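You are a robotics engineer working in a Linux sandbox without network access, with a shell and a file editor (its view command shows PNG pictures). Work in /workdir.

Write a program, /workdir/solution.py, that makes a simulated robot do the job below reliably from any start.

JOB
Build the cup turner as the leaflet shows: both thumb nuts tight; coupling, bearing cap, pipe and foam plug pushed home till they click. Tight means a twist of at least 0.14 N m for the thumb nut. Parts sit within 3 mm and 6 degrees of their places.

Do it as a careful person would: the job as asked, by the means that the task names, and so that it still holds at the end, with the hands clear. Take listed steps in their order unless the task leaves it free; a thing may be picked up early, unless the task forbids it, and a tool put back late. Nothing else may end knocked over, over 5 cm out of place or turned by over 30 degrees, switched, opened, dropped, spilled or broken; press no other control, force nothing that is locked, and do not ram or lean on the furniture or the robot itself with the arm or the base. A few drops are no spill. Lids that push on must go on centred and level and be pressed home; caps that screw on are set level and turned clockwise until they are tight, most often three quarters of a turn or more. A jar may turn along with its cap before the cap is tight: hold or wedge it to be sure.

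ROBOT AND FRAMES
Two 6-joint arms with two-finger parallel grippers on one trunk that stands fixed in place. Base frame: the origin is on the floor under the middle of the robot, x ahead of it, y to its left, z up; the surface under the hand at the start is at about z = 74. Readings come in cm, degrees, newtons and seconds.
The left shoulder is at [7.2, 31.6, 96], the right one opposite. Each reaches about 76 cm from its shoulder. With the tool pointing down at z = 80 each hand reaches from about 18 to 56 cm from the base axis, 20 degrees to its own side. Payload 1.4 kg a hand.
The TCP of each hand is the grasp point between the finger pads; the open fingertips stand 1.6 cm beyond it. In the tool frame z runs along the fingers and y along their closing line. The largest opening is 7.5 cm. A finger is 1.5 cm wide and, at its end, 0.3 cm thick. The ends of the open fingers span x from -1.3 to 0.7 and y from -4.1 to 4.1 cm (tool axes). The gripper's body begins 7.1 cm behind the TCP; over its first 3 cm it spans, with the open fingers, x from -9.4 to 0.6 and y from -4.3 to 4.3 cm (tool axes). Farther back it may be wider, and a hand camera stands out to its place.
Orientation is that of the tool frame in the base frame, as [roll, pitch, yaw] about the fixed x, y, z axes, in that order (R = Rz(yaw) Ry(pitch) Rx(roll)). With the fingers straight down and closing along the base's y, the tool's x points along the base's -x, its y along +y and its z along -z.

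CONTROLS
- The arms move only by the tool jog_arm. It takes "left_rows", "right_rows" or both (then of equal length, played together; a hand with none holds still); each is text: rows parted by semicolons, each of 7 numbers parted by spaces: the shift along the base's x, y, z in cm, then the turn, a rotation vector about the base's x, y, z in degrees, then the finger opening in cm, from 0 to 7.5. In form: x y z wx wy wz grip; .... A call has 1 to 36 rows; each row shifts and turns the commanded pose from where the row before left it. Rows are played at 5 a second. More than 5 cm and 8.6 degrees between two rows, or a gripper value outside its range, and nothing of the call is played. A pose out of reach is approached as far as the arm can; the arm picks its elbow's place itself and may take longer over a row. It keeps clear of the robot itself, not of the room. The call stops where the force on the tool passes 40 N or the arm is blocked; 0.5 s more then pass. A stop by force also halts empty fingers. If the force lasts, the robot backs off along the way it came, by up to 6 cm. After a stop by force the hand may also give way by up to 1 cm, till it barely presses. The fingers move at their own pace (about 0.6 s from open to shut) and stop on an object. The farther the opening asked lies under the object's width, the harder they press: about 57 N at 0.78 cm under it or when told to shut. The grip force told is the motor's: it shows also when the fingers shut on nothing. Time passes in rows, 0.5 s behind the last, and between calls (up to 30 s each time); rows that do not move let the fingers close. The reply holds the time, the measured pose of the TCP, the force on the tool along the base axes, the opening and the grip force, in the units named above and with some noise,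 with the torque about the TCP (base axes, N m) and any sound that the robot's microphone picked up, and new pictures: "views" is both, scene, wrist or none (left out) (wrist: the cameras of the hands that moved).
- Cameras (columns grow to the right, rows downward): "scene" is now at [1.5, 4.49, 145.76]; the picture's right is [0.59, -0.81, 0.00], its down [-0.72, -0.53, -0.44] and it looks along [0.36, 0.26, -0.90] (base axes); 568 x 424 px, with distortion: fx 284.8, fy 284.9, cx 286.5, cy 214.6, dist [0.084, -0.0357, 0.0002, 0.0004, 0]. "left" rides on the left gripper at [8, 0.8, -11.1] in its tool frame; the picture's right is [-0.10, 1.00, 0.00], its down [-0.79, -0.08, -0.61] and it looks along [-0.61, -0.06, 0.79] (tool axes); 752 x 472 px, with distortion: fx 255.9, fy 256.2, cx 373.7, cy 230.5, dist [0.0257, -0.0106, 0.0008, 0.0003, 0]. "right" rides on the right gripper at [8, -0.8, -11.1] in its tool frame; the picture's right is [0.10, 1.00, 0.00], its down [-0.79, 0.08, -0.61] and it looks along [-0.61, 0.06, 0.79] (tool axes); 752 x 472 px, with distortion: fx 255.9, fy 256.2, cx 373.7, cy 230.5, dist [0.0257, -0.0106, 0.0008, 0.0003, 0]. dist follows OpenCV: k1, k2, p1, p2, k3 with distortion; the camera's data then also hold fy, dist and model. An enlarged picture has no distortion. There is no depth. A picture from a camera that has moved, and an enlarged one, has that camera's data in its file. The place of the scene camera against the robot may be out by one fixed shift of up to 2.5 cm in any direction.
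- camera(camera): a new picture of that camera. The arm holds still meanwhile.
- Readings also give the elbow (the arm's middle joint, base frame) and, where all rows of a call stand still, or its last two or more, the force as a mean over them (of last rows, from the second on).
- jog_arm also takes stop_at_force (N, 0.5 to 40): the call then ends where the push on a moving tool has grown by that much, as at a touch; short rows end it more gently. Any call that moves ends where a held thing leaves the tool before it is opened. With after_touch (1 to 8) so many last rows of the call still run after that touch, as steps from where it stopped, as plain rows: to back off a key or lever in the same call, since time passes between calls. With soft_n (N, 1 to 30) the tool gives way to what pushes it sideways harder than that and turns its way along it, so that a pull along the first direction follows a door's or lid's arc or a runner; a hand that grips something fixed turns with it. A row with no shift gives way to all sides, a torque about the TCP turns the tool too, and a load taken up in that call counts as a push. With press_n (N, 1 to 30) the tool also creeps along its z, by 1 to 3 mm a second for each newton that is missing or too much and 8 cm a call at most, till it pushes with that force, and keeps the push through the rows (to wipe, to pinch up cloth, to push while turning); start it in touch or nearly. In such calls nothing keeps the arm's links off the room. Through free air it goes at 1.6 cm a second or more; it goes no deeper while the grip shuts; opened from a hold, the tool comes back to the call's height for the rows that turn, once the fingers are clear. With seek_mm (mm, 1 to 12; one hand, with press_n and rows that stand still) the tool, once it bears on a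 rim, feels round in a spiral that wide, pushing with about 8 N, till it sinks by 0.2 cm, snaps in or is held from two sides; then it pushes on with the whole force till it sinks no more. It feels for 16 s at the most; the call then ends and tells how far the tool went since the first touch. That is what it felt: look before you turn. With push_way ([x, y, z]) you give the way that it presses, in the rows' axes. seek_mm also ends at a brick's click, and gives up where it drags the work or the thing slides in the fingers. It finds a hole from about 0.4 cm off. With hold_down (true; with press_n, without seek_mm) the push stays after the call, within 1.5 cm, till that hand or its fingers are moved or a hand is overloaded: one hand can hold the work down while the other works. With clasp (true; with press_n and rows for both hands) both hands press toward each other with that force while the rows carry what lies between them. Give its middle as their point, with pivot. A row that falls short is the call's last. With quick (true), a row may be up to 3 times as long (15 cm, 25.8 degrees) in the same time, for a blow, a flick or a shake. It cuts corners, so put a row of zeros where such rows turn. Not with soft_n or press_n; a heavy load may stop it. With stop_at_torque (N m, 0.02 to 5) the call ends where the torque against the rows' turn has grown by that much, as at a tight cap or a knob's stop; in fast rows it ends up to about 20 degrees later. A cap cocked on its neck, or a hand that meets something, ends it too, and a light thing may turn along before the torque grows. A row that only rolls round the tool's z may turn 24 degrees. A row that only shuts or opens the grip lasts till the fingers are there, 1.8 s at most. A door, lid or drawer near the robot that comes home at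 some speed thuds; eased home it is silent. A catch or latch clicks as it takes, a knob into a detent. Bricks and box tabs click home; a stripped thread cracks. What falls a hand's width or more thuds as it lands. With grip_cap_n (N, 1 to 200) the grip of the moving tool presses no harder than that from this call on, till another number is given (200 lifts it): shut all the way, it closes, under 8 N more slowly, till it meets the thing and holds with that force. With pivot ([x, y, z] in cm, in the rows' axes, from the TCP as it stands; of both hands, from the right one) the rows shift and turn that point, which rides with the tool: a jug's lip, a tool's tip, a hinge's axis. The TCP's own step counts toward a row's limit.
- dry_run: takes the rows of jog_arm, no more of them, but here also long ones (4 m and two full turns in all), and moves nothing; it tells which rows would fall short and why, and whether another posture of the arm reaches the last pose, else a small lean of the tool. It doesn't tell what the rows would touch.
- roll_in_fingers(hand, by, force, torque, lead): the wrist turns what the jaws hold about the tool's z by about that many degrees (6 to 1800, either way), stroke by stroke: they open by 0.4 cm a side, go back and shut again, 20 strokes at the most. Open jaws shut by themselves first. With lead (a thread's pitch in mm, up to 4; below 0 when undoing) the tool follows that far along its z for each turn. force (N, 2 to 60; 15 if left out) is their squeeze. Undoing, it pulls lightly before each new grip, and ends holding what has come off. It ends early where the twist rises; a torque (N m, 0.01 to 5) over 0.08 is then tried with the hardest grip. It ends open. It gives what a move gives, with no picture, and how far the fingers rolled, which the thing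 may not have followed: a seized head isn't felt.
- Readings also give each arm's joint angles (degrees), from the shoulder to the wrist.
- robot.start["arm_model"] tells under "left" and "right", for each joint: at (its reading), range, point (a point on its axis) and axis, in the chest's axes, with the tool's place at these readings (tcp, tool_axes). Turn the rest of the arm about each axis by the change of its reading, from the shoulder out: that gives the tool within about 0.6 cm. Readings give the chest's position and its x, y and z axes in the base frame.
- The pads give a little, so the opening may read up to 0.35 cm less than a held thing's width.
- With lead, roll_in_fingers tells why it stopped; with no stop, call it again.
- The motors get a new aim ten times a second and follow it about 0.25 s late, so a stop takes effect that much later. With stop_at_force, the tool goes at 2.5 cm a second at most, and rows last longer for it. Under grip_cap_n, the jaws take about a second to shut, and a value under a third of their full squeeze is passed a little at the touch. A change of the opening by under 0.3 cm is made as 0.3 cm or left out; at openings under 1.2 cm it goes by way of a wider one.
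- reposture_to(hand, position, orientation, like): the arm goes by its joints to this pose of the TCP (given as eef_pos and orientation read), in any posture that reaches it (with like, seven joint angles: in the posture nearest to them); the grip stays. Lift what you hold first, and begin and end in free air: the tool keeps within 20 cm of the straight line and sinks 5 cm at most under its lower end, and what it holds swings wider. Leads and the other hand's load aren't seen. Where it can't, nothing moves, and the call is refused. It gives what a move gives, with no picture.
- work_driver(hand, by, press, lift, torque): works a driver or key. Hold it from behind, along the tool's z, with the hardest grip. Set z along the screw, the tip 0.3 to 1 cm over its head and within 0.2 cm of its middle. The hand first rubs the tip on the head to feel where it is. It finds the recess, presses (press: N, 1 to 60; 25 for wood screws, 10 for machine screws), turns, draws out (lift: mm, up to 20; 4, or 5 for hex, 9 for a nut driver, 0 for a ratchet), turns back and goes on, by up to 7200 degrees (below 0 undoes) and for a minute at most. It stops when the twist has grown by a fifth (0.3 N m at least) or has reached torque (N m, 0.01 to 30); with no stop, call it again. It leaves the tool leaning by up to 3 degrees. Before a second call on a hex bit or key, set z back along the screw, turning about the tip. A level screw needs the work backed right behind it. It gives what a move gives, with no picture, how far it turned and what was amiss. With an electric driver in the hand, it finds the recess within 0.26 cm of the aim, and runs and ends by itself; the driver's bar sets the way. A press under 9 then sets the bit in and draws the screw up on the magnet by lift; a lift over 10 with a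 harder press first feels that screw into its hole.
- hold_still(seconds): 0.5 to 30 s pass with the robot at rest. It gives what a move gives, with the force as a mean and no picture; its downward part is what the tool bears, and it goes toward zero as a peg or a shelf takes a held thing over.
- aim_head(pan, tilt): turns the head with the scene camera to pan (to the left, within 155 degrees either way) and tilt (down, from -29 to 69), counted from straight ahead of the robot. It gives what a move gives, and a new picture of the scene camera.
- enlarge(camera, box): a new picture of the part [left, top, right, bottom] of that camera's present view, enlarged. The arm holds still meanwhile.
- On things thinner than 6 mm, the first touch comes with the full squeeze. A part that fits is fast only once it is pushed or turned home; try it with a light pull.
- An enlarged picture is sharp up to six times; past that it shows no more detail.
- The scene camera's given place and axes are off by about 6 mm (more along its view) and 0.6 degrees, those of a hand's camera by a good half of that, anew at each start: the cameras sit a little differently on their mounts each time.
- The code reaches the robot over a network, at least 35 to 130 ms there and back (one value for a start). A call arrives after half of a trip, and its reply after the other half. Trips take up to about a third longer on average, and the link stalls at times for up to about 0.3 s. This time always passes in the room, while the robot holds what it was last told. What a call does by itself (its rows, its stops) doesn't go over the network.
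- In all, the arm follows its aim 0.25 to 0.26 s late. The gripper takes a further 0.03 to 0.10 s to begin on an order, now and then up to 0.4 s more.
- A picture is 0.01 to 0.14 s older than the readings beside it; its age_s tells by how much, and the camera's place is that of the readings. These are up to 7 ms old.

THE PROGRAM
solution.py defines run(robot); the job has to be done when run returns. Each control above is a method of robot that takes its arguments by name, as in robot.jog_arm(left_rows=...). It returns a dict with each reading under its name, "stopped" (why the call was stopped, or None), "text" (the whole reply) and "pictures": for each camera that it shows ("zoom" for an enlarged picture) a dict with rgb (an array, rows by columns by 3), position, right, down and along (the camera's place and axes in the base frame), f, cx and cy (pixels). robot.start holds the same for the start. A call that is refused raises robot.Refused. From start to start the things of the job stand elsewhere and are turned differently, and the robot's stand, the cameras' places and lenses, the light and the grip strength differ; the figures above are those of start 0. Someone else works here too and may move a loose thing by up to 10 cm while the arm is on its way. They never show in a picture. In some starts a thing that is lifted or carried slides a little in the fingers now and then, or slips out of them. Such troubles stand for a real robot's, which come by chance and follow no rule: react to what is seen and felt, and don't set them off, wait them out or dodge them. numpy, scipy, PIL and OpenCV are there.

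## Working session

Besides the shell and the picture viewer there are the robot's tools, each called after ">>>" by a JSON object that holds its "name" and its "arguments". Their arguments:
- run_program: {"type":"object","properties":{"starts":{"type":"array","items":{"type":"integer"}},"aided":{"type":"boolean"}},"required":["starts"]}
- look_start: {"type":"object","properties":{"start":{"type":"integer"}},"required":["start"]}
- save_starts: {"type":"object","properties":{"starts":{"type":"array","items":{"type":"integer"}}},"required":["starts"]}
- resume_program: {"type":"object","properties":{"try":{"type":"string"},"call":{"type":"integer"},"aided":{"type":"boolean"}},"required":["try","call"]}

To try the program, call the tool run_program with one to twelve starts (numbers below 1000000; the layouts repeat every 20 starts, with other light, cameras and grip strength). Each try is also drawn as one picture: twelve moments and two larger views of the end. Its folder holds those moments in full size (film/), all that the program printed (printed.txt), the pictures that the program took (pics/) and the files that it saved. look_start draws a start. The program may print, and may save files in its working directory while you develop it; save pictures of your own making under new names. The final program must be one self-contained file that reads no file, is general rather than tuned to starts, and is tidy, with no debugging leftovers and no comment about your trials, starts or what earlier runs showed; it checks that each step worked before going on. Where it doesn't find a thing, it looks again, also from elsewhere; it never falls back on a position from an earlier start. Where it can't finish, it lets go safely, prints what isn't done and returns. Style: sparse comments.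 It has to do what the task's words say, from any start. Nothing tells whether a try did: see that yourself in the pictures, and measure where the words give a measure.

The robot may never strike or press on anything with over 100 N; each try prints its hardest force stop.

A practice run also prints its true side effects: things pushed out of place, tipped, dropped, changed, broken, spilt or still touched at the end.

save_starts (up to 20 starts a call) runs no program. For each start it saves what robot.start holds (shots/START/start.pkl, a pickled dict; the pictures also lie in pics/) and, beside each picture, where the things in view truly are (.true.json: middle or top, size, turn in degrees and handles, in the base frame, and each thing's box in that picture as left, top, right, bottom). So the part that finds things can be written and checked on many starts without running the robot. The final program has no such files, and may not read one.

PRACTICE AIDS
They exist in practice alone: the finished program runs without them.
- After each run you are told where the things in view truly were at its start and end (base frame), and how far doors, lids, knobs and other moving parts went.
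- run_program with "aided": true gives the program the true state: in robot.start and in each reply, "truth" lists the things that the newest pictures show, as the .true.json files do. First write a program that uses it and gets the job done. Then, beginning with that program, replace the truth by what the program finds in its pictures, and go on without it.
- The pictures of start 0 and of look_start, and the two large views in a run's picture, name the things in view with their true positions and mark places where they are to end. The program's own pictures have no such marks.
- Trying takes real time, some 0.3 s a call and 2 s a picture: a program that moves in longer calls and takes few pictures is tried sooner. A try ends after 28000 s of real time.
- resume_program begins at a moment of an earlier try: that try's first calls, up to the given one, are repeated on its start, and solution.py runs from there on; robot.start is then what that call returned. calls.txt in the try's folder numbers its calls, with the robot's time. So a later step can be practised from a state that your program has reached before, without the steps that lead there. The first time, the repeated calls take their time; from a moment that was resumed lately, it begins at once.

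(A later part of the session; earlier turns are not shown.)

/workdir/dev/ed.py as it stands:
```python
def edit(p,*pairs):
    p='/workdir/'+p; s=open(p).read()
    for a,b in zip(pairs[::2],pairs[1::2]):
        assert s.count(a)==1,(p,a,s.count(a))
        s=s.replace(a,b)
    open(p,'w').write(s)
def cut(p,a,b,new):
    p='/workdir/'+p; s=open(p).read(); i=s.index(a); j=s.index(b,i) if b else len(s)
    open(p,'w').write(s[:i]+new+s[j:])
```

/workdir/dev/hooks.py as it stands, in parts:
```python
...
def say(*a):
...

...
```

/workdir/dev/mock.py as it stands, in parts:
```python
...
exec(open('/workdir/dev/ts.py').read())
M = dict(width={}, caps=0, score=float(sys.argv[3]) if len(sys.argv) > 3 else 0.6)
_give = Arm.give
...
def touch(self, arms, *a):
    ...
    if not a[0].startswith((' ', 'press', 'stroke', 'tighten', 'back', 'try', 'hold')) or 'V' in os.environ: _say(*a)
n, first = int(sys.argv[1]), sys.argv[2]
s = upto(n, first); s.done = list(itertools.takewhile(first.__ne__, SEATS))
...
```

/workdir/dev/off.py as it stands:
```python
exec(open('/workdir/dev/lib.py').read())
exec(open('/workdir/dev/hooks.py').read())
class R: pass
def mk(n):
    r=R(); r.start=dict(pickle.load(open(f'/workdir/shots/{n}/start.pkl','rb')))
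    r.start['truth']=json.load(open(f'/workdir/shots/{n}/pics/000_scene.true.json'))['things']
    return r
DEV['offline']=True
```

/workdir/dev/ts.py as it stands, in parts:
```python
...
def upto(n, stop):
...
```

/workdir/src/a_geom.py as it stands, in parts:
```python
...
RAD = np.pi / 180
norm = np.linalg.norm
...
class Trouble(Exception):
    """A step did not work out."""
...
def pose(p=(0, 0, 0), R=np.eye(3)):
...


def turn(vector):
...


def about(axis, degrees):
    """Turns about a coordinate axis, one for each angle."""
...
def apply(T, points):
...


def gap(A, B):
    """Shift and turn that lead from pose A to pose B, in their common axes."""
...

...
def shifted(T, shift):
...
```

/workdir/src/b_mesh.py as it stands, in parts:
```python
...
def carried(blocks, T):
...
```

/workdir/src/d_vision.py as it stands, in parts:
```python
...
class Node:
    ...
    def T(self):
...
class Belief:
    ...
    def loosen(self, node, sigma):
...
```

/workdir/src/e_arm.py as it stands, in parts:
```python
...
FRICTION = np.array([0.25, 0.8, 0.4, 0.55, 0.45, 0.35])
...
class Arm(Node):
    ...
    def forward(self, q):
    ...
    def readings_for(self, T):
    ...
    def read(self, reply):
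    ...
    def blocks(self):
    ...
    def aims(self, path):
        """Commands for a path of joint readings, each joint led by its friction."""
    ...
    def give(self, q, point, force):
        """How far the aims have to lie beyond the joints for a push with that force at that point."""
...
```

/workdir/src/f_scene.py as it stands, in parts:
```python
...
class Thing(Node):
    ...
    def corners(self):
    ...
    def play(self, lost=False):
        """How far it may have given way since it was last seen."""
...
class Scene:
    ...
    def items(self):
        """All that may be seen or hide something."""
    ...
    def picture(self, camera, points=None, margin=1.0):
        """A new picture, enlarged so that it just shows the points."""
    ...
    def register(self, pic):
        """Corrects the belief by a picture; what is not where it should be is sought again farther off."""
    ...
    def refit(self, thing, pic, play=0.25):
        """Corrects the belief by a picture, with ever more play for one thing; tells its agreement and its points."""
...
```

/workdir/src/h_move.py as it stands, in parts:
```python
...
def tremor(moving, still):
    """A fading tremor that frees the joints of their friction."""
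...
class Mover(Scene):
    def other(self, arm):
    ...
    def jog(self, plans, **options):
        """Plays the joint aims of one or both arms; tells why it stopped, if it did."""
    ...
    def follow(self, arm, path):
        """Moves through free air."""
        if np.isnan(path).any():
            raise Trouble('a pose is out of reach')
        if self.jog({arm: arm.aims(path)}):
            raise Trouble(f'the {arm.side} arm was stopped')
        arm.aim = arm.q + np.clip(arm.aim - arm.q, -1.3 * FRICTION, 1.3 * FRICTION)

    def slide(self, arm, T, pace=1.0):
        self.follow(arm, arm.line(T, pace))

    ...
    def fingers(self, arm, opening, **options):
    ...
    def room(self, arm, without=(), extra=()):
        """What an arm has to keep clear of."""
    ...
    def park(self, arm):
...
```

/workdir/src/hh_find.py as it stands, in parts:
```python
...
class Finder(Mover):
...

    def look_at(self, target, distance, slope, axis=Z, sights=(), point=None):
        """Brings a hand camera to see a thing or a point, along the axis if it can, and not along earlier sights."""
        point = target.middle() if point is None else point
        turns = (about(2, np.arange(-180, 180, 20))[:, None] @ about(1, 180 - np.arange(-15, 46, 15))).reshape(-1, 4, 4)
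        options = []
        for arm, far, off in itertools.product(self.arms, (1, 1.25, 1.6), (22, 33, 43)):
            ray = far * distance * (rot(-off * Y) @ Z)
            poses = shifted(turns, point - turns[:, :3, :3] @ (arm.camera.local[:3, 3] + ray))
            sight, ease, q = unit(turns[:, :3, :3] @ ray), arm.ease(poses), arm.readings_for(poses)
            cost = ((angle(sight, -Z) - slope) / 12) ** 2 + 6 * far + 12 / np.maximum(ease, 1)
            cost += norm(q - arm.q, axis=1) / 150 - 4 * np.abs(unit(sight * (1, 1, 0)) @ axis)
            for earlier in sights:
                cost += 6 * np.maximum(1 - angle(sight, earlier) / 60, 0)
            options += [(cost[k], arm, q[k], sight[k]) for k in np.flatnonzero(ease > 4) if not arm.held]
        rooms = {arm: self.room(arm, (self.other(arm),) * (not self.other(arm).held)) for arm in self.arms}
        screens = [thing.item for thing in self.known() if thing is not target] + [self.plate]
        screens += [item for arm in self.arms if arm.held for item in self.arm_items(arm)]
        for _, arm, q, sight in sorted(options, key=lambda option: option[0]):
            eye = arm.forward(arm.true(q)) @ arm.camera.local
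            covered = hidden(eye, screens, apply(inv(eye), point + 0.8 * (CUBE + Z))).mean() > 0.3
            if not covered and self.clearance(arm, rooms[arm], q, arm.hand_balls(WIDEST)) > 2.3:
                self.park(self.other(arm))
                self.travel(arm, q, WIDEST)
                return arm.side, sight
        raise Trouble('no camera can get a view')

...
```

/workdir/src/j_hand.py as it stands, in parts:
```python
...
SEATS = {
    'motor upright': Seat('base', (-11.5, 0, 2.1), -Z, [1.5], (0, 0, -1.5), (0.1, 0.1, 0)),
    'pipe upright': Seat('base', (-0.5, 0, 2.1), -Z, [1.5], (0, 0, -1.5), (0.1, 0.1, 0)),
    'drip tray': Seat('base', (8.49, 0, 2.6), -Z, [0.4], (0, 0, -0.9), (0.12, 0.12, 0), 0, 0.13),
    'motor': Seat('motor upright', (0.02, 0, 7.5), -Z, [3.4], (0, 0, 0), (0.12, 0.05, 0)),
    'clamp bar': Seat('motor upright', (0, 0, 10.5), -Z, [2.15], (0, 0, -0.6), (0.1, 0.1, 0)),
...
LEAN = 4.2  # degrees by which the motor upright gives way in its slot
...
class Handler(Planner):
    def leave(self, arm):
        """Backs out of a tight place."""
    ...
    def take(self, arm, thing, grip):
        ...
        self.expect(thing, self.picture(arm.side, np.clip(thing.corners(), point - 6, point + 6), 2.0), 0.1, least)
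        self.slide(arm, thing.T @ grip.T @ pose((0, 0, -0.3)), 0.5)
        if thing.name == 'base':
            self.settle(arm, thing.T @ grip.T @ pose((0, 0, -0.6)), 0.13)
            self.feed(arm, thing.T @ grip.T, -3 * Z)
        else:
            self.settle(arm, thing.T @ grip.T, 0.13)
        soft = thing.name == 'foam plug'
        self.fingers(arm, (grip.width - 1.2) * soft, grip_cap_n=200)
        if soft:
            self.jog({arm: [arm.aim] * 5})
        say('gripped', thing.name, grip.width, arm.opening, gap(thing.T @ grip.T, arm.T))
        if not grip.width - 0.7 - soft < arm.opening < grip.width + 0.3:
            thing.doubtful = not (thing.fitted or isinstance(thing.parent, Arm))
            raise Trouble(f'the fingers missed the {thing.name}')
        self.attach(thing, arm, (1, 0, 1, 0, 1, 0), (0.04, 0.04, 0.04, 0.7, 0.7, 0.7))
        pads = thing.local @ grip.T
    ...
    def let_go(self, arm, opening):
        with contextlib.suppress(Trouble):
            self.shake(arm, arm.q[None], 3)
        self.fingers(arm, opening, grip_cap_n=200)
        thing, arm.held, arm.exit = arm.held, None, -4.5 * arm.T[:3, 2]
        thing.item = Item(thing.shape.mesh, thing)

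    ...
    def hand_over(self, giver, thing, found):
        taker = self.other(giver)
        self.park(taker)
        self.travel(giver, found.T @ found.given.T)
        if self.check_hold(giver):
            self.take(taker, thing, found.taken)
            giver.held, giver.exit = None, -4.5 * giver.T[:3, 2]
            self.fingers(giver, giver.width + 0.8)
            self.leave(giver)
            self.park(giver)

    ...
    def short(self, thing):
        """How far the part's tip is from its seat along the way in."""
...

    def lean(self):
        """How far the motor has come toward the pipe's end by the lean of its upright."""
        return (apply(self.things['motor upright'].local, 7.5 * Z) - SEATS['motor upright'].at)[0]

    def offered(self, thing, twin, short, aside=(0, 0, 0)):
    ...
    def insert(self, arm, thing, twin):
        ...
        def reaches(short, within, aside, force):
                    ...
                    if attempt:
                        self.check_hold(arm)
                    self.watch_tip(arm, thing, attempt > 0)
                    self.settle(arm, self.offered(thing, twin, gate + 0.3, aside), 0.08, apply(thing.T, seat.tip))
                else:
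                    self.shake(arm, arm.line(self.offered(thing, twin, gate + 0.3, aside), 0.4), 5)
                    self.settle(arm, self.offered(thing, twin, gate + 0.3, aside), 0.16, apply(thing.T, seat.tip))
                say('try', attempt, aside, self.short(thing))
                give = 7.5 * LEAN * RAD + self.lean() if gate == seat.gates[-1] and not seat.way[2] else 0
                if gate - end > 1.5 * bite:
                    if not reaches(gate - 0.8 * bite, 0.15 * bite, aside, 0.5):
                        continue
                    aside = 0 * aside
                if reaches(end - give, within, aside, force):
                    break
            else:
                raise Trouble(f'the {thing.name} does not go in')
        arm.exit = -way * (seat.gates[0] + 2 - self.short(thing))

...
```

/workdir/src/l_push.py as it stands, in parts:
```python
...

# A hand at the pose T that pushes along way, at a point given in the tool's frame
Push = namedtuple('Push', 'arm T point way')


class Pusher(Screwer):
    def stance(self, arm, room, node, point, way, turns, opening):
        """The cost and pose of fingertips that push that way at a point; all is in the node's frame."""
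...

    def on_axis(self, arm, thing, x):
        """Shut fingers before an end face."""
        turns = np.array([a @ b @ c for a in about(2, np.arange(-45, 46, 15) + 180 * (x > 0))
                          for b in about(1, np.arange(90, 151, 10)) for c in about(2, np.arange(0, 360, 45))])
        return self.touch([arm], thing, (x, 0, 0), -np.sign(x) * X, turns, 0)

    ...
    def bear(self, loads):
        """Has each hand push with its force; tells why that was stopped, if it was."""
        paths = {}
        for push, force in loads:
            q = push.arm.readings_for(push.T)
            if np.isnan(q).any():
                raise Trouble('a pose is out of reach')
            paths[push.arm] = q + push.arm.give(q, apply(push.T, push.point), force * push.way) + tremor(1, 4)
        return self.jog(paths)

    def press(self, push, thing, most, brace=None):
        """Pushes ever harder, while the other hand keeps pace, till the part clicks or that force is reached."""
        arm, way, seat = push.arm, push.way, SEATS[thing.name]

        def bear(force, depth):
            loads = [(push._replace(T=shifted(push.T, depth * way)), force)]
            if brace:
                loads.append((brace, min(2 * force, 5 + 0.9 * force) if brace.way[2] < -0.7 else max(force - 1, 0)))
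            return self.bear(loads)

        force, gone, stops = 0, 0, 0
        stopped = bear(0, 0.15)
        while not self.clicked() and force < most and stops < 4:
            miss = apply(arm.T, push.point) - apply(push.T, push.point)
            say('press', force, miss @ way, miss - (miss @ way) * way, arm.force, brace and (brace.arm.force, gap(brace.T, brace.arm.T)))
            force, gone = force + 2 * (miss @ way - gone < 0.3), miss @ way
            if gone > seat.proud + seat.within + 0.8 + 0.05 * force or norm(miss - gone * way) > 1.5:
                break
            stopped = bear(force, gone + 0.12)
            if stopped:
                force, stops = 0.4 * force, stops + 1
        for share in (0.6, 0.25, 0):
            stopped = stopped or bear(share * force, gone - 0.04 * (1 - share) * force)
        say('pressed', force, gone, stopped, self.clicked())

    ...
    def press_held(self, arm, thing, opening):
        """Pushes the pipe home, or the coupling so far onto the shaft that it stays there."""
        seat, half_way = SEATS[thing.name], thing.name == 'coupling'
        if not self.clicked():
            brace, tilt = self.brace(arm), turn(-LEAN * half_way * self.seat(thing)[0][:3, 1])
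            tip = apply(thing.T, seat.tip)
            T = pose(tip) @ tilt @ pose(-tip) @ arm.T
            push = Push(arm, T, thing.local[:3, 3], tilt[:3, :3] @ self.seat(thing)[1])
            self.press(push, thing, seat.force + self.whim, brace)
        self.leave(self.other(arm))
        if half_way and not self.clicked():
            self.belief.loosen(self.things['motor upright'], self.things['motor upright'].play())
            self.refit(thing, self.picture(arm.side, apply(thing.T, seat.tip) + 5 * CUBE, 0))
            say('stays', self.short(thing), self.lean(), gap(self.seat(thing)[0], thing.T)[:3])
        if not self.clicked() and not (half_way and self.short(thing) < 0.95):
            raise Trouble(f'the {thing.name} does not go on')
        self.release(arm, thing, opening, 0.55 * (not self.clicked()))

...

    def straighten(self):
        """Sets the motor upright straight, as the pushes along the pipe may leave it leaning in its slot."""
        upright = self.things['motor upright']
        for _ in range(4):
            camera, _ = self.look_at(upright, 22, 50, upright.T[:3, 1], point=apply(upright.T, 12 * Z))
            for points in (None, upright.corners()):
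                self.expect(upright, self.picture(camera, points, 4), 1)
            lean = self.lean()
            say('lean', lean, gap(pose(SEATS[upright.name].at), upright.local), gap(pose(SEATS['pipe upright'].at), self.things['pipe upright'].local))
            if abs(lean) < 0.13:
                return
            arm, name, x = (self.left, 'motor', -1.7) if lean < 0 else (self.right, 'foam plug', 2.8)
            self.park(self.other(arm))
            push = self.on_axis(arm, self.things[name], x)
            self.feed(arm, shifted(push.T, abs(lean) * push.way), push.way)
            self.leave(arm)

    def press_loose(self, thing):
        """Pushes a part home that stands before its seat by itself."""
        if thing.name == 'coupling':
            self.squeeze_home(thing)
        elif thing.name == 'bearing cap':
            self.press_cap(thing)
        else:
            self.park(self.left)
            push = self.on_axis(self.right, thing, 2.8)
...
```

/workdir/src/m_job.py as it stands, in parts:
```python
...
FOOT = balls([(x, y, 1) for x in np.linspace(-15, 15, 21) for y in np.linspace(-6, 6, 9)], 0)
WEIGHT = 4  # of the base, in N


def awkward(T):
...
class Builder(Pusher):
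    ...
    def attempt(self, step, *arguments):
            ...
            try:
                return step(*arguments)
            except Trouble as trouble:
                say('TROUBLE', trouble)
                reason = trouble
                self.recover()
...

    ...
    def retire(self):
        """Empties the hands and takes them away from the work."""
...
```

```bash
cd /workdir; cat > /tmp/e1.py <<'EOF'
exec(open('/workdir/dev/ed.py').read())
edit('src/l_push.py',
'''        paths = {}
        for push, force in loads:
            q = push.arm.readings_for(push.T)
            if np.isnan(q).any():
                raise Trouble('a pose is out of reach')
            paths[push.arm] = q + push.arm.give(q, apply(push.T, push.point), force * push.way) + tremor(1, 4)
        return self.jog(paths)
''',
'''        aims = {}
        for push, force in loads:
            q = push.arm.readings_for(push.T)
            if np.isnan(q).any():
                raise Trouble('a pose is out of reach')
            aims[push.arm] = q + push.arm.give(q, apply(push.T, push.point), force * push.way)
        # A long step that the tool does not follow would count as a blocked arm.
        length = max(norm(gap(arm.forward(arm.aim), arm.forward(aim))[:3]) for arm, aim in aims.items())
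        for left in range(int(length / 1.25) + 1, 0, -1):
            stopped = self.jog({arm: arm.aim + (aim - arm.aim) / left + tremor(1, 4) for arm, aim in aims.items()})
            if stopped:
                return stopped
''')
cut('src/l_push.py', '    def straighten(self):', '    def press_loose(self', '''    def spread_of_uprights(self):
        """How far the motor and the bearing cap lie off their places, each away from the other."""
        uprights = [self.things[name] for name in ('motor upright', 'pipe upright')]
        base = self.things['base']
        camera, _ = self.look_at(uprights[0], 24, 50, base.T[:3, 1], point=apply(base.T, (-7, 0, 13)))
        for thing in (base, *uprights):
            self.belief.loosen(thing, thing.play() / (1 + 2 * (thing is base)))
        self.register(self.picture(camera))
        for upright in uprights:
            self.refit(upright, self.picture(camera, upright.corners(), 4), 0.7)
        say('lean', self.lean('motor'), self.lean('bearing cap'), [gap(pose(SEATS[u.name].at), u.local) for u in uprights])
        return np.array([-self.lean('motor'), self.lean('bearing cap')])

    def straighten(self):
        """Presses the uprights straight, as the pushes along the pipe leave them leaning apart in their slots."""
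        beyond = np.zeros(2)
        for repeat in range(4):
            off = self.spread_of_uprights()
            if off.max() < 0.14:
                return
            beyond = np.clip(beyond + 0.7 * off * (repeat > 0), -0.1, 0.3)
            self.park(self.right)
            pushes = [self.on_axis(self.left, self.things['motor'], -1.7),
                      self.on_axis(self.right, self.things['bearing cap'], 0.6)]
            pushes = [push._replace(T=shifted(push.T, depth * push.way)) for push, depth in zip(pushes, off + beyond)]
            forces = np.zeros(2)
            for _ in range(14):
                stopped = self.bear(list(zip(pushes, forces)))
                lagging = np.array([push.gone() for push in pushes]) < 0.04 * forces - 0.04
                say('straighten', forces, [push.gone() for push in pushes], self.left.force, self.right.force)
                if stopped or not lagging.any():
                    break
                forces = np.minimum(forces + 0.5 * lagging, forces.min() + 3.5)
            self.bear([(push._replace(T=shifted(push.T, -0.6 * push.way)), 0) for push in pushes])
            for arm in self.arms:
                self.leave(arm)

''')
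edit('src/l_push.py',
'''# A hand at the pose T that pushes along way, at a point given in the tool's frame
Push = namedtuple('Push', 'arm T point way')
''',
'''class Push(namedtuple('Push', 'arm T point way')):
    """A hand at the pose T that pushes along way, at a point given in the tool's frame."""

    def deeper(self, depth):
        return self._replace(T=shifted(self.T, depth * self.way))

    def miss(self):
        return apply(self.arm.T, self.point) - apply(self.T, self.point)
''',
"        arm, way, seat = push.arm, push.way, SEATS[thing.name]\n", "        way, seat = push.way, SEATS[thing.name]\n",
"loads = [(push._replace(T=shifted(push.T, depth * way)), force)]", "loads = [(push.deeper(depth), force)]",
"miss = apply(arm.T, push.point) - apply(push.T, push.point)", "miss = push.miss()",
"(miss @ way) * way, arm.force, brace", "(miss @ way) * way, push.arm.force, brace",
"[push._replace(T=shifted(push.T, depth * push.way)) for push, depth in zip(pushes, off + beyond)]", "[push.deeper(depth) for push, depth in zip(pushes, off + beyond)]",
"np.array([push.gone() for push in pushes]) < 0.04", "np.array([push.miss() @ push.way for push in pushes]) < 0.04",
"forces, [push.gone() for push in pushes],", "forces, [push.miss() @ push.way for push in pushes],",
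"self.bear([(push._replace(T=shifted(push.T, -0.6 * push.way)), 0) for push in pushes])", "self.bear([(push.deeper(-0.6), 0) for push in pushes])",
"self.short(thing), self.lean(), gap", "self.short(thing), self.lean('motor'), gap",
)
edit('src/j_hand.py',
'''    def lean(self):
        """How far the motor has come toward the pipe's end by the lean of its upright."""
        return (apply(self.things['motor upright'].local, 7.5 * Z) - SEATS['motor upright'].at)[0]
''',
'''    def lean(self, name):
        """How far the lean of its upright has taken a part toward the pipe's end."""
        seat = SEATS[name]
        return (apply(self.things[seat.host].local, seat.at) - seat.at - SEATS[seat.host].at)[0]
''',
"7.5 * LEAN * RAD + self.lean() if", "7.5 * LEAN * RAD + self.lean('motor') if",
"reaches(gate - 0.8 * bite, 0.15 * bite, aside, 0.5)", "reaches(gate - 0.8 * bite, 0.24, aside, 0.5)",
"self.fingers(arm, (grip.width - 1.2) * soft, grip_cap_n=200)", "self.fingers(arm, (grip.width - 1.2) * soft, grip_cap_n=7 if soft else 200)",
'''            with contextlib.suppress(Trouble):
                self.look_at(arm.held, 22, 60, np.cross(sight, Z), [sight], tip)
''',
'''            ahead = self.seat(arm.held)[1] * np.clip(self.short(arm.held) + 1, 0, 11)
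            later = [b for shift in (ahead / 2, ahead, -4 * Z) for b in carried(arm.blocks(), pose(shift))]
            with contextlib.suppress(Trouble):
                self.look_at(arm.held, 22, 60, np.cross(sight, Z), [sight], tip, later)
''')
edit('src/hh_find.py',
"def look_at(self, target, distance, slope, axis=Z, sights=(), point=None):", "def look_at(self, target, distance, slope, axis=Z, sights=(), point=None, taken=()):",
"(self.other(arm),) * (not self.other(arm).held)) for arm in self.arms}", "(self.other(arm),) * (not self.other(arm).held), taken) for arm in self.arms}")
edit('src/h_move.py',
'''        arm.aim = arm.q + np.clip(arm.aim - arm.q, -1.3 * FRICTION, 1.3 * FRICTION)
''',
'''        arm.aim = arm.q + np.clip(arm.aim - arm.q, -1.3 * FRICTION, 1.3 * FRICTION)
        if norm(gap(arm.forward(arm.q), arm.forward(path[-1]))[:3]) > 4:
            raise Trouble(f'the {arm.side} arm fell short')
''')
EOF
python /tmp/e1.py && grep -n "lean()" src/*.py; cat dev/ts.py | head -50
```

```text
# offline scenes from the truth
exec(open('/workdir/dev/off.py').read())
def truth_scene(n, cls=None):
    d = [p for p in sorted(glob.glob(f'/workdir/runs/03[5-7]_start{n}')) if os.path.exists(p + '/survey.pkl')][-1]
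    r = R(); r.start = pickle.load(open(d + '/start.pkl', 'rb'))
    s = (cls or Builder)(r); from_truth(s)
    tr = {}
    for t in r.start['truth']: tr.setdefault(t['name'], []).append(t)
    s.things['first board'].kit, s.things['second board'].kit = (KITS[0], SAME), (KITS[1], SAME)
    sg = np.array((0.2, 0.2, 0.05, 0.5, 0.5, 1.5))
    t = tr['bearing cap'][0]
    s.put(s.things['bearing cap'], s.table, pose(t['centre'], rot(t['yaw'] * Z) @ rot((t['tilt'] if t['tilt'] < 170 else 0) * Y)), sg)
    for n_, m, k in (('first nut', 'thumb nut', 0), ('second nut', 'thumb nut', 1)):
        t = tr[m][k]; s.put(s.things[n_], s.table, pose(t['centre'], rot(t['yaw'] * Z) @ rot(t['tilt'] * Y)), sg)
    s.put(s.things['leaflet'], s.table, pose((s.front() + 35, s.things['base'].T[1, 3], 74), rot(-90 * Z)), sg)
    for t in s.things.values():
        if t.name in SEATS:
            sup = s.under(t, t.T[:3, 3], 0)[0]; s.put(t, sup, t.T, sg)
            if 'nut' in t.name and sup is s.table:
                B = s.things['first board']; d = Solids(carried(B.shape.blocks, B.T)).clearance(moved(t.T, t.shape.balls))
                if d < 0: s.put(t, sup, shifted(t.T, d * Y), sg)
    for a in s.arms:
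        a.q = np.array([-88.0, -25, 112, 70, 90, 0]); a.correct(a.errors, 0)
    return s
def plan_view(s, label='', extra=()):
    k = 5; im = np.full((70 * k, 130 * k, 3), 255, np.uint8)
    px = lambda p: np.c_[(90 - p[:, 1]) * k, (80 - p[:, 0]) * k].round().astype(np.int32)
    for x in range(10, 80, 10): cv2.line(im, (0, (80 - x) * k), (999, (80 - x) * k), (225,) * 3); cv2.putText(im, str(x), (0, (80 - x) * k), 0, 0.35, (0, 0, 0))
    for y in range(-40, 91, 10): cv2.line(im, ((90 - y) * k, 0), ((90 - y) * k, 999), (225,) * 3); cv2.putText(im, str(y), ((90 - y) * k, 10), 0, 0.35, (0, 0, 0))
    for t in s.known():
        h = cv2.convexHull(px(t.corners())); cv2.polylines(im, [h], True, (0, 0, 160) if t.name == 'base' else (60, 60, 60), 1)
        cv2.putText(im, nm(t), tuple(px(t.middle()[None])[0].tolist()), 0, 0.35, (200, 0, 0))
    b = s.things['base']; cv2.circle(im, tuple(px(apply(b.T, [(-11.5, 0, 0)]))[0].tolist()), 4, (0, 0, 200), -1)
    for P in extra: cv2.polylines(im, [px(P)], True, (0, 160, 0), 1)
    cv2.putText(im, label, (30, 30), 0, 0.7, (0, 0, 0), 2)
    return im
def upto(n, stop):
    s = truth_scene(n); b = s.base
    for k in range(3):
        m = s.base_move()
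        if not m: break
        b.local = inv(s.table.T) @ m[2]
    for name in SEATS:
        if name == stop: break
        th = s.things[name]; s.put(th, s.things[SEATS[name].host], s.seat(th)[0], np.zeros(6)); th.fitted = True
    return s
```

```bash
cd /workdir; export OMP_NUM_THREADS=1 OPENBLAS_NUM_THREADS=1; cat > /tmp/e2.py <<'EOF'
exec(open('/workdir/dev/ed.py').read())
edit('src/l_push.py', "if off.max() < 0.14:", "if off.max() < 0.14 and off.min() > -0.2:")
edit('src/j_hand.py', "self.fingers(giver, giver.width + 0.8)", "self.fingers(giver, giver.width + 0.8, grip_cap_n=200)")
EOF
python /tmp/e2.py; cat > dev/p3.py <<'EOF'
exec(open('/workdir/dev/mock.py').read().split("n, first = int")[0].replace("float(sys.argv[3]) if len(sys.argv) > 3 else 0.6", "0.6"))
for n in map(int, sys.argv[1:]):
    s = upto(n, None); s.done = list(SEATS)
    for a in s.arms: a.aim = a.q
    mu = s.things['motor upright']; mu.local = mu.local @ turn(-2 * Y)
    k = [0]
    sp = s.spread_of_uprights
    def sp2():
        k[0] += 1; r = sp(); return r if k[0] == 1 else 0 * r
    s.spread_of_uprights = sp2
    print('layout', n)
    try: s.straighten(); s.retire()
    except Trouble as t: print('   TROUBLE', t)
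EOF
(timeout 550 python dev/p3.py 0 1 2 3 4 5 6 7 8 9 2>&1 | grep -v "straighten (\|straighten \[\|lean" > /tmp/a.txt &  timeout 550 python dev/p3.py 10 11 12 13 14 15 16 17 18 19 2>&1 | grep -v "straighten (\|straighten \[\|lean" > /tmp/b.txt; wait); cat /tmp/a.txt /tmp/b.txt | cut -c1-130
```

```text
layout 0
[0 0s] touch left 8.71 [ 0.61 -0.63 -0.48] [-0.25 -0.73  0.64]
   TROUBLE no hand can push on the bearing cap
layout 1
[0 0s] touch left 4.04 [ 0.22 -0.85 -0.47] [ 0.13 -0.45  0.88]
   TROUBLE no hand can push on the bearing cap
layout 2
[0 0s] touch left 4.15 [ 0.22 -0.85 -0.47] [ 0.13 -0.45  0.88]
   TROUBLE no hand can push on the bearing cap
layout 3
[0 0s] touch left 5.76 [ 0.43 -0.77 -0.47] [ 0.25 -0.4   0.88]
   TROUBLE no hand can push on the bearing cap
layout 4
[0 0s] touch left 7.52 [ 0.61 -0.63 -0.48] [ 0.35 -0.32  0.88]
   TROUBLE no hand can push on the bearing cap
layout 5
[0 0s] touch left 6.45 [ 0.43 -0.77 -0.47] [ 0.25 -0.4   0.88]
   TROUBLE no hand can push on the bearing cap
layout 6
[0 0s] touch left 7.22 [ 0.59 -0.74 -0.32] [0.7  0.28 0.65]
[0 0s] touch right 19.75 [ 0.39  0.31 -0.87] [ 0.92 -0.16  0.35]
layout 7
[0 0s] touch left 7.48 [ 0.22 -0.85 -0.47] [ 0.13 -0.45  0.88]
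   TROUBLE no hand can push on the bearing cap
layout 8
[0 0s] touch left 5.32 [ 0.15 -0.87 -0.47] [ 0.09 -0.46  0.88]
   TROUBLE no hand can push on the bearing cap
layout 9
[0 0s] touch left 5.92 [ 0.57 -0.67 -0.47] [ 0.32 -0.35  0.88]
   TROUBLE no hand can push on the bearing cap
layout 10
[0 0s] touch left 4.37 [ 0.22 -0.85 -0.47] [ 0.13 -0.45  0.88]
   TROUBLE no hand can push on the bearing cap
layout 11
[0 0s] touch left 4.70 [ 0.22 -0.85 -0.47] [ 0.13 -0.45  0.88]
   TROUBLE no hand can push on the bearing cap
layout 12
[0 0s] touch left 5.76 [ 0.49 -0.73 -0.47] [ 0.28 -0.38  0.88]
   TROUBLE no hand can push on the bearing cap
layout 13
[0 0s] touch left 5.20 [ 0.43 -0.77 -0.47] [ 0.25 -0.4   0.88]
   TROUBLE no hand can push on the bearing cap
layout 14
[0 0s] touch left 7.46 [ 0.61 -0.63 -0.48] [ 0.35 -0.32  0.88]
   TROUBLE no hand can push on the bearing cap
layout 15
[0 0s] touch left 5.11 [ 0.43 -0.77 -0.47] [ 0.25 -0.4   0.88]
   TROUBLE no hand can push on the bearing cap
layout 16
[0 0s] touch left 4.31 [ 0.18 -0.86 -0.47] [ 0.11 -0.46  0.88]
   TROUBLE no hand can push on the bearing cap
layout 17
[0 0s] touch left 7.52 [ 0.61 -0.63 -0.48] [ 0.35 -0.32  0.88]
   TROUBLE no hand can push on the bearing cap
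layout 18
[0 0s] touch left 6.93 [ 0.36 -0.8  -0.47] [ 0.21 -0.42  0.88]
   TROUBLE no hand can push on the bearing cap
layout 19
[0 0s] touch left 5.96 [ 0.43 -0.77 -0.47] [ 0.25 -0.4   0.88]
   TROUBLE no hand can push on the bearing cap
```

```bash
cd /workdir; export OMP_NUM_THREADS=1 OPENBLAS_NUM_THREADS=1; cat > dev/p4.py <<'EOF'
exec(open('/workdir/dev/ts.py').read())
for n in map(int, sys.argv[1:]):
    s = upto(n, None); arm = s.right; room = s.room(arm, s.arms)
    t0 = time.time(); out = []
    for node, pt in (('bearing cap', (0.6, 0, 0.4)), ('pipe upright', (0.6, -4, 8)), ('pipe upright', (0.6, 4, 8))):
        turns = np.array([a @ b @ c for a in about(2, np.arange(90, 271, 15)) for b in about(1, np.arange(110, 181, 10)) for c in about(2, np.arange(0, 360, 45))])
        c, l = s.stance(arm, room, s.things[node], pt, -X, turns, 0)
        out.append((round(float(c), 1), None if l is None else (l[:3, 2].round(1).tolist(), l[:3, 0].round(1).tolist())))
    print(n, out, round(time.time() - t0, 1))
EOF
(timeout 550 python dev/p4.py 0 1 2 3 4 5 6 7 8 9 > /tmp/a.txt 2>&1 &  timeout 550 python dev/p4.py 10 11 12 13 14 15 16 17 18 19 > /tmp/b.txt 2>&1; wait); cat /tmp/a.txt /tmp/b.txt | cut -c1-200
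```

```text
0 [(9.3, ([-0.8, 0.4, -0.5], [0.5, 0.9, 0.0])), (12.8, ([-0.7, -0.2, -0.6], [0.3, 0.8, -0.5])), (12.2, ([-0.7, 0.2, -0.6], [0.3, -0.8, -0.5]))] 0.6
1 [(7.4, ([-0.7, 0.2, -0.6], [-0.3, -1.0, -0.0])), (8.3, ([-0.8, 0.5, -0.3], [0.3, -0.2, -0.9])), (6.2, ([-0.7, -0.2, -0.6], [-0.3, -0.8, 0.5]))] 0.3
2 [(7.5, ([-0.7, -0.4, -0.6], [-0.0, -0.8, 0.5])), (8.7, ([-0.8, 0.5, -0.3], [0.3, -0.2, -0.9])), (5.6, ([-0.8, -0.4, -0.5], [-0.4, -0.3, 0.9]))] 0.4
3 [(7.7, ([-0.7, 0.7, -0.3], [-0.3, -0.7, -0.7])), (8.3, ([-0.8, 0.5, -0.3], [0.3, -0.2, -0.9])), (8.7, ([-0.8, -0.2, -0.5], [0.3, -1.0, -0.0]))] 0.6
4 [(9.0, ([-0.7, 0.7, -0.3], [0.2, -0.2, -0.9])), (9.0, ([-0.8, 0.5, -0.3], [0.3, -0.2, -0.9])), (12.1, ([-0.7, 0.2, -0.6], [0.3, -0.8, -0.5]))] 0.4
5 [(8.9, ([-0.8, -0.4, -0.5], [0.5, -0.9, -0.0])), (8.8, ([-0.8, 0.5, -0.3], [0.6, 0.5, -0.7])), (6.5, ([-0.8, -0.5, -0.3], [0.1, -0.7, 0.7]))] 0.3
6 [(9.3, ([-0.7, 0.7, -0.3], [0.2, -0.2, -0.9])), (8.7, ([-0.8, 0.5, -0.3], [0.6, 0.5, -0.7])), (8.9, ([-0.8, -0.2, -0.5], [0.3, -1.0, -0.0]))] 0.4
7 [(8.9, ([-0.8, -0.4, -0.5], [0.5, -0.9, -0.0])), (12.5, ([-0.7, -0.2, -0.6], [0.3, 0.8, -0.5])), (5.9, ([-0.8, -0.5, -0.3], [0.1, -0.7, 0.7]))] 0.5
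8 [(8.0, ([-0.7, 0.7, -0.3], [-0.3, -0.7, -0.7])), (8.9, ([-0.8, 0.5, -0.3], [0.6, 0.5, -0.7])), (6.8, ([-0.8, -0.5, -0.3], [-0.3, -0.2, 0.9]))] 0.3
9 [(7.8, ([-0.7, 0.7, -0.3], [-0.3, -0.7, -0.7])), (7.3, ([-0.8, 0.5, -0.3], [0.3, -0.2, -0.9])), (10.8, ([-0.5, 0.5, -0.6], [0.5, -0.5, -0.8]))] 0.4
10 [(7.9, ([-0.7, 0.2, -0.6], [-0.3, -1.0, -0.0])), (8.4, ([-0.8, 0.5, -0.3], [0.3, -0.2, -0.9])), (6.3, ([-0.8, -0.4, -0.5], [-0.4, -0.3, 0.9]))] 0.4
11 [(8.0, ([-0.7, 0.7, -0.3], [-0.3, -0.7, -0.7])), (8.3, ([-0.8, 0.5, -0.3], [0.3, -0.2, -0.9])), (6.9, ([-0.8, -0.2, -0.5], [0.3, -1.0, -0.0]))] 0.4
12 [(7.8, ([-0.7, 0.7, -0.3], [-0.3, -0.7, -0.7])), (7.9, ([-0.8, 0.5, -0.3], [0.3, -0.2, -0.9])), (9.5, ([-0.7, 0.2, -0.6], [0.3, -0.8, -0.5]))] 0.4
13 [(7.8, ([-0.7, 0.7, -0.3], [-0.3, -0.7, -0.7])), (7.5, ([-0.8, 0.5, -0.3], [0.3, -0.2, -0.9])), (10.2, ([-0.7, 0.2, -0.6], [0.3, -0.8, -0.5]))] 0.4
14 [(9.0, ([-0.7, 0.7, -0.3], [0.2, -0.2, -0.9])), (9.0, ([-0.8, 0.5, -0.3], [0.3, -0.2, -0.9])), (11.9, ([-0.7, 0.2, -0.6], [0.3, -0.8, -0.5]))] 0.4
15 [(7.9, ([-0.7, 0.7, -0.3], [-0.3, -0.7, -0.7])), (7.6, ([-0.8, 0.5, -0.3], [0.3, -0.2, -0.9])), (9.2, ([-0.7, 0.2, -0.6], [0.3, -0.8, -0.5]))] 0.4
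16 [(7.8, ([-0.7, 0.2, -0.6], [-0.3, -1.0, -0.0])), (8.2, ([-0.8, 0.5, -0.3], [0.3, -0.2, -0.9])), (6.6, ([-0.7, -0.2, -0.6], [-0.3, -0.8, 0.5]))] 0.4
17 [(9.0, ([-0.7, 0.7, -0.3], [0.2, -0.2, -0.9])), (9.0, ([-0.8, 0.5, -0.3], [0.3, -0.2, -0.9])), (12.0, ([-0.7, 0.2, -0.6], [0.3, -0.8, -0.5]))] 0.4
18 [(8.3, ([-0.7, 0.7, -0.3], [-0.3, -0.7, -0.7])), (8.5, ([-0.8, 0.5, -0.3], [0.6, 0.5, -0.7])), (10.3, ([-0.8, -0.2, -0.5], [0.3, -1.0, -0.0]))] 0.4
19 [(7.6, ([-0.7, 0.7, -0.3], [-0.3, -0.7, -0.7])), (8.3, ([-0.8, 0.5, -0.3], [0.3, -0.2, -0.9])), (10.3, ([-0.7, 0.2, -0.6], [0.3, -0.8, -0.5]))] 0.7
```

```bash
cd /workdir; export OMP_NUM_THREADS=1 OPENBLAS_NUM_THREADS=1; cat > /tmp/e2.py <<'EOF'
exec(open('/workdir/dev/ed.py').read())
edit('src/l_push.py', "def on_axis(self, arm, thing, x):", "def on_axis(self, arm, thing, x, z=0.0):",
 "self.touch([arm], thing, (x, 0, 0), -np.sign", "self.touch([arm], thing, (x, 0, z), -np.sign",
 "self.things['bearing cap'], 0.6)]", "self.things['bearing cap'], 0.6, 0.4)]")
EOF
python /tmp/e2.py; (timeout 550 python dev/p3.py 0 1 2 3 4 5 6 7 8 9 2>&1 | grep -v "straighten (\|straighten \[\|lean\|touch left" > /tmp/a.txt &  timeout 550 python dev/p3.py 10 11 12 13 14 15 16 17 18 19 2>&1 | grep -v "straighten (\|straighten \[\|lean\|touch left" > /tmp/b.txt; wait); cat /tmp/a.txt /tmp/b.txt | cut -c1-130 | paste - - | head -30;  (timeout 250 python dev/mock.py 3 "coupling" 0.4 2>&1 | tail -8 | cut -c1-150 & timeout 250 python dev/mock.py 8 "pipe" 2>&1 | tail -8 | cut -c1-150; wait)
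```

```text
layout 0	[0 0s] touch right 11.73 [ 0.38  0.66 -0.64] [ 0.87 -0.5   0.  ]
layout 1	[0 0s] touch right 7.76 [-0.38  0.66 -0.64] [-0.84  0.04  0.54]
layout 2	[0 0s] touch right 7.54 [-0.38  0.66 -0.64] [-0.84  0.04  0.54]
layout 3	[0 0s] touch right 9.39 [ 0.61  0.61 -0.5 ] [-0.75  0.25 -0.61]
layout 4	[0 0s] touch right 11.61 [ 0.38  0.66 -0.64] [ 0.87 -0.5   0.  ]
layout 5	[0 0s] touch right 9.15 [-0.38  0.66 -0.64] [-0.84  0.04  0.54]
layout 6	[0 0s] touch right 10.93 [ 0.67  0.55 -0.5 ] [-0.72  0.33 -0.61]
layout 7	[0 0s] touch right 9.24 [-0.38  0.66 -0.64] [-0.84  0.04  0.54]
layout 8	[0 0s] touch right 8.58 [-0.32  0.69 -0.64] [-0.83  0.11  0.54]
layout 9	[0 0s] touch right 8.16 [ 0.48  0.72 -0.5 ] [-0.78  0.1  -0.61]
layout 10	[0 0s] touch right 7.99 [-0.38  0.66 -0.64] [-0.84  0.04  0.54]
layout 11	[0 0s] touch right 8.72 [-0.17  0.62 -0.77] [-0.82  0.34  0.45]
layout 12	[0 0s] touch right 8.89 [ 0.57  0.65 -0.5 ] [-0.77  0.2  -0.61]
layout 13	[0 0s] touch right 8.53 [ 0.61  0.61 -0.5 ] [-0.75  0.25 -0.61]
layout 14	[0 0s] touch right 11.59 [ 0.38  0.66 -0.64] [ 0.87 -0.5   0.  ]
layout 15	[0 0s] touch right 8.59 [ 0.61  0.61 -0.5 ] [-0.75  0.25 -0.61]
layout 16	[0 0s] touch right 8.34 [-0.13  0.63 -0.77] [-0.8   0.38  0.45]
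layout 17	[0 0s] touch right 11.62 [ 0.38  0.66 -0.64] [ 0.87 -0.5   0.  ]
layout 18	[0 0s] touch right 10.47 [ 0.66  0.56 -0.5 ] [-0.73  0.31 -0.61]
layout 19	[0 0s] touch right 9.48 [ 0.61  0.61 -0.5 ] [-0.75  0.25 -0.61]
[0 0s] ways foam plug target (1 0) ((4.88 left False))
[0 0s] fed 1.97 [0. 0. 0.] [ 1.97  0.   -0.  ]
[0 0s] fed -0.20 [0. 0. 0.] [-0.2  0.   0. ]
[0 0s] foam plug sits [ 0.  0. -0.  0.  0.  0.]
[0 0s] touch right 3.94 [ 0.09  0.98 -0.17] [-1.    0.09 -0.  ]
[0 0s] touch left 4.72 [ 0.4  -0.85 -0.34] [ 0.14 -0.31  0.94]
[0 0s] STEP built
[0 0s] lean -0.00 -0.00 ([-0.  0. -0.  0.  0.  0.] [-0.  0. -0.  0.  0.  0.])
[0 0s] ways foam plug target (1 0) ((4.75 left False))
[0 0s] fed 1.97 [0. 0. 0.] [1.97 0.   0.  ]
[0 0s] fed -0.20 [0. 0. 0.] [-0.2  0.   0. ]
[0 0s] foam plug sits [ 0. -0.  0.  0.  0.  0.]
[0 0s] touch right 3.73 [ 0.24  0.91 -0.34] [-0.97  0.26 -0.  ]
[0 0s] touch left 5.66 [ 0.22 -0.84 -0.5 ] [ 0.13 -0.48  0.87]
[0 0s] STEP built
[0 0s] lean 0.00 0.00 ([ 0.  0. -0.  0.  0.  0.] [ 0.  0. -0.  0.  0.  0.])
```

```bash
cd /workdir; export OMP_NUM_THREADS=1 OPENBLAS_NUM_THREADS=1; grep -n "class Trouble" -A4 src/*.py; sed -n 1,22p src/a_geom.py; cat dev/build.py
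```

```text
src/a_geom.py:25:class Trouble(Exception):
src/a_geom.py-26-    """A step did not work out."""
src/a_geom.py-27-
src/a_geom.py-28-
src/a_geom.py-29-# ---------------------------------------------------------------- geometry
"""Builds the cup turner.

Models of the parts are fitted to the pictures. One Kalman filter holds the poses of all things together with the
errors of the arms and cameras, so a held part can be brought onto its place by sight.
Lengths are in cm, angles in degrees, and poses are 4x4 matrices.
"""
import contextlib
import functools
import itertools
from collections import namedtuple

import cv2
import numpy as np
from scipy.ndimage import gaussian_filter1d
from scipy.spatial.transform import Rotation

X, Y, Z = np.eye(3)
SAME = np.eye(4)
CUBE = np.array(list(itertools.product((-1, 1), repeat=3)))
RAD = np.pi / 180
norm = np.linalg.norm
inv = np.linalg.inv
import sys,glob,re
src=''.join(open(f).read() for f in sorted(glob.glob('/workdir/src/*.py')))
if len(sys.argv)==1:
    src=re.sub(r'(?m)^ *(say|spy|checkpoint)\(.*\n','',src)
for f in sys.argv[1:]:
    if '=' in f: src+='\n'+f+'\n'
    else: src+='\n\n'+open('/workdir/dev/'+f+'.py').read()
compile(src,'solution.py','exec')
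open('/workdir/solution.py','w').write(src)
print(len(src.splitlines()),'lines')
```

```bash
cd /workdir; export OMP_NUM_THREADS=1 OPENBLAS_NUM_THREADS=1; cat > /tmp/e2.py <<'EOF'
exec(open('/workdir/dev/ed.py').read())
edit('src/m_job.py', "WEIGHT = 4  # of the base, in N\n", "WEIGHT = 4  # of the base, in N\nMISHAPS = Trouble, ValueError, LookupError, cv2.error  # the others come from a fit or plan with nothing to go on\n",
"""            except Trouble as trouble:
                say('TROUBLE', trouble)
""", """            except MISHAPS as trouble:
                say('TROUBLE', trouble if isinstance(trouble, Trouble) else 'CRASH ' + traceback.format_exc())
""",
"""        with contextlib.suppress(Trouble):
            self.straighten()
""", """        self.attempt(self.straighten)
""",
"""    except Trouble as trouble:
        print(f'Stopped, as {trouble}. Not done:', ', '.join(list(SEATS)[len(builder.done):]))
""", """    except MISHAPS as trouble:
        left = list(SEATS)[len(builder.done):] or ['straightening the uprights']
        print(f'Stopped, as {trouble}. Not done:', ', '.join(left))
""")
edit('src/m_job.py', """            with contextlib.suppress(Trouble):
                if arm.held:""", """            with contextlib.suppress(*MISHAPS):
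                if arm.held:""")
EOF
python /tmp/e2.py; timeout 250 python dev/mock.py 8 "foam plug" 2>&1 | tail -2 | cut -c1-150; python dev/build.py hooks t8 MAXT=7 MAXS=3600
```

```text
[0 0s] STEP built
[0 0s] lean -0.00 -0.00 ([-0.  0. -0.  0.  0.  0.] [-0.  0. -0.  0.  0.  0.])
3026 lines
```

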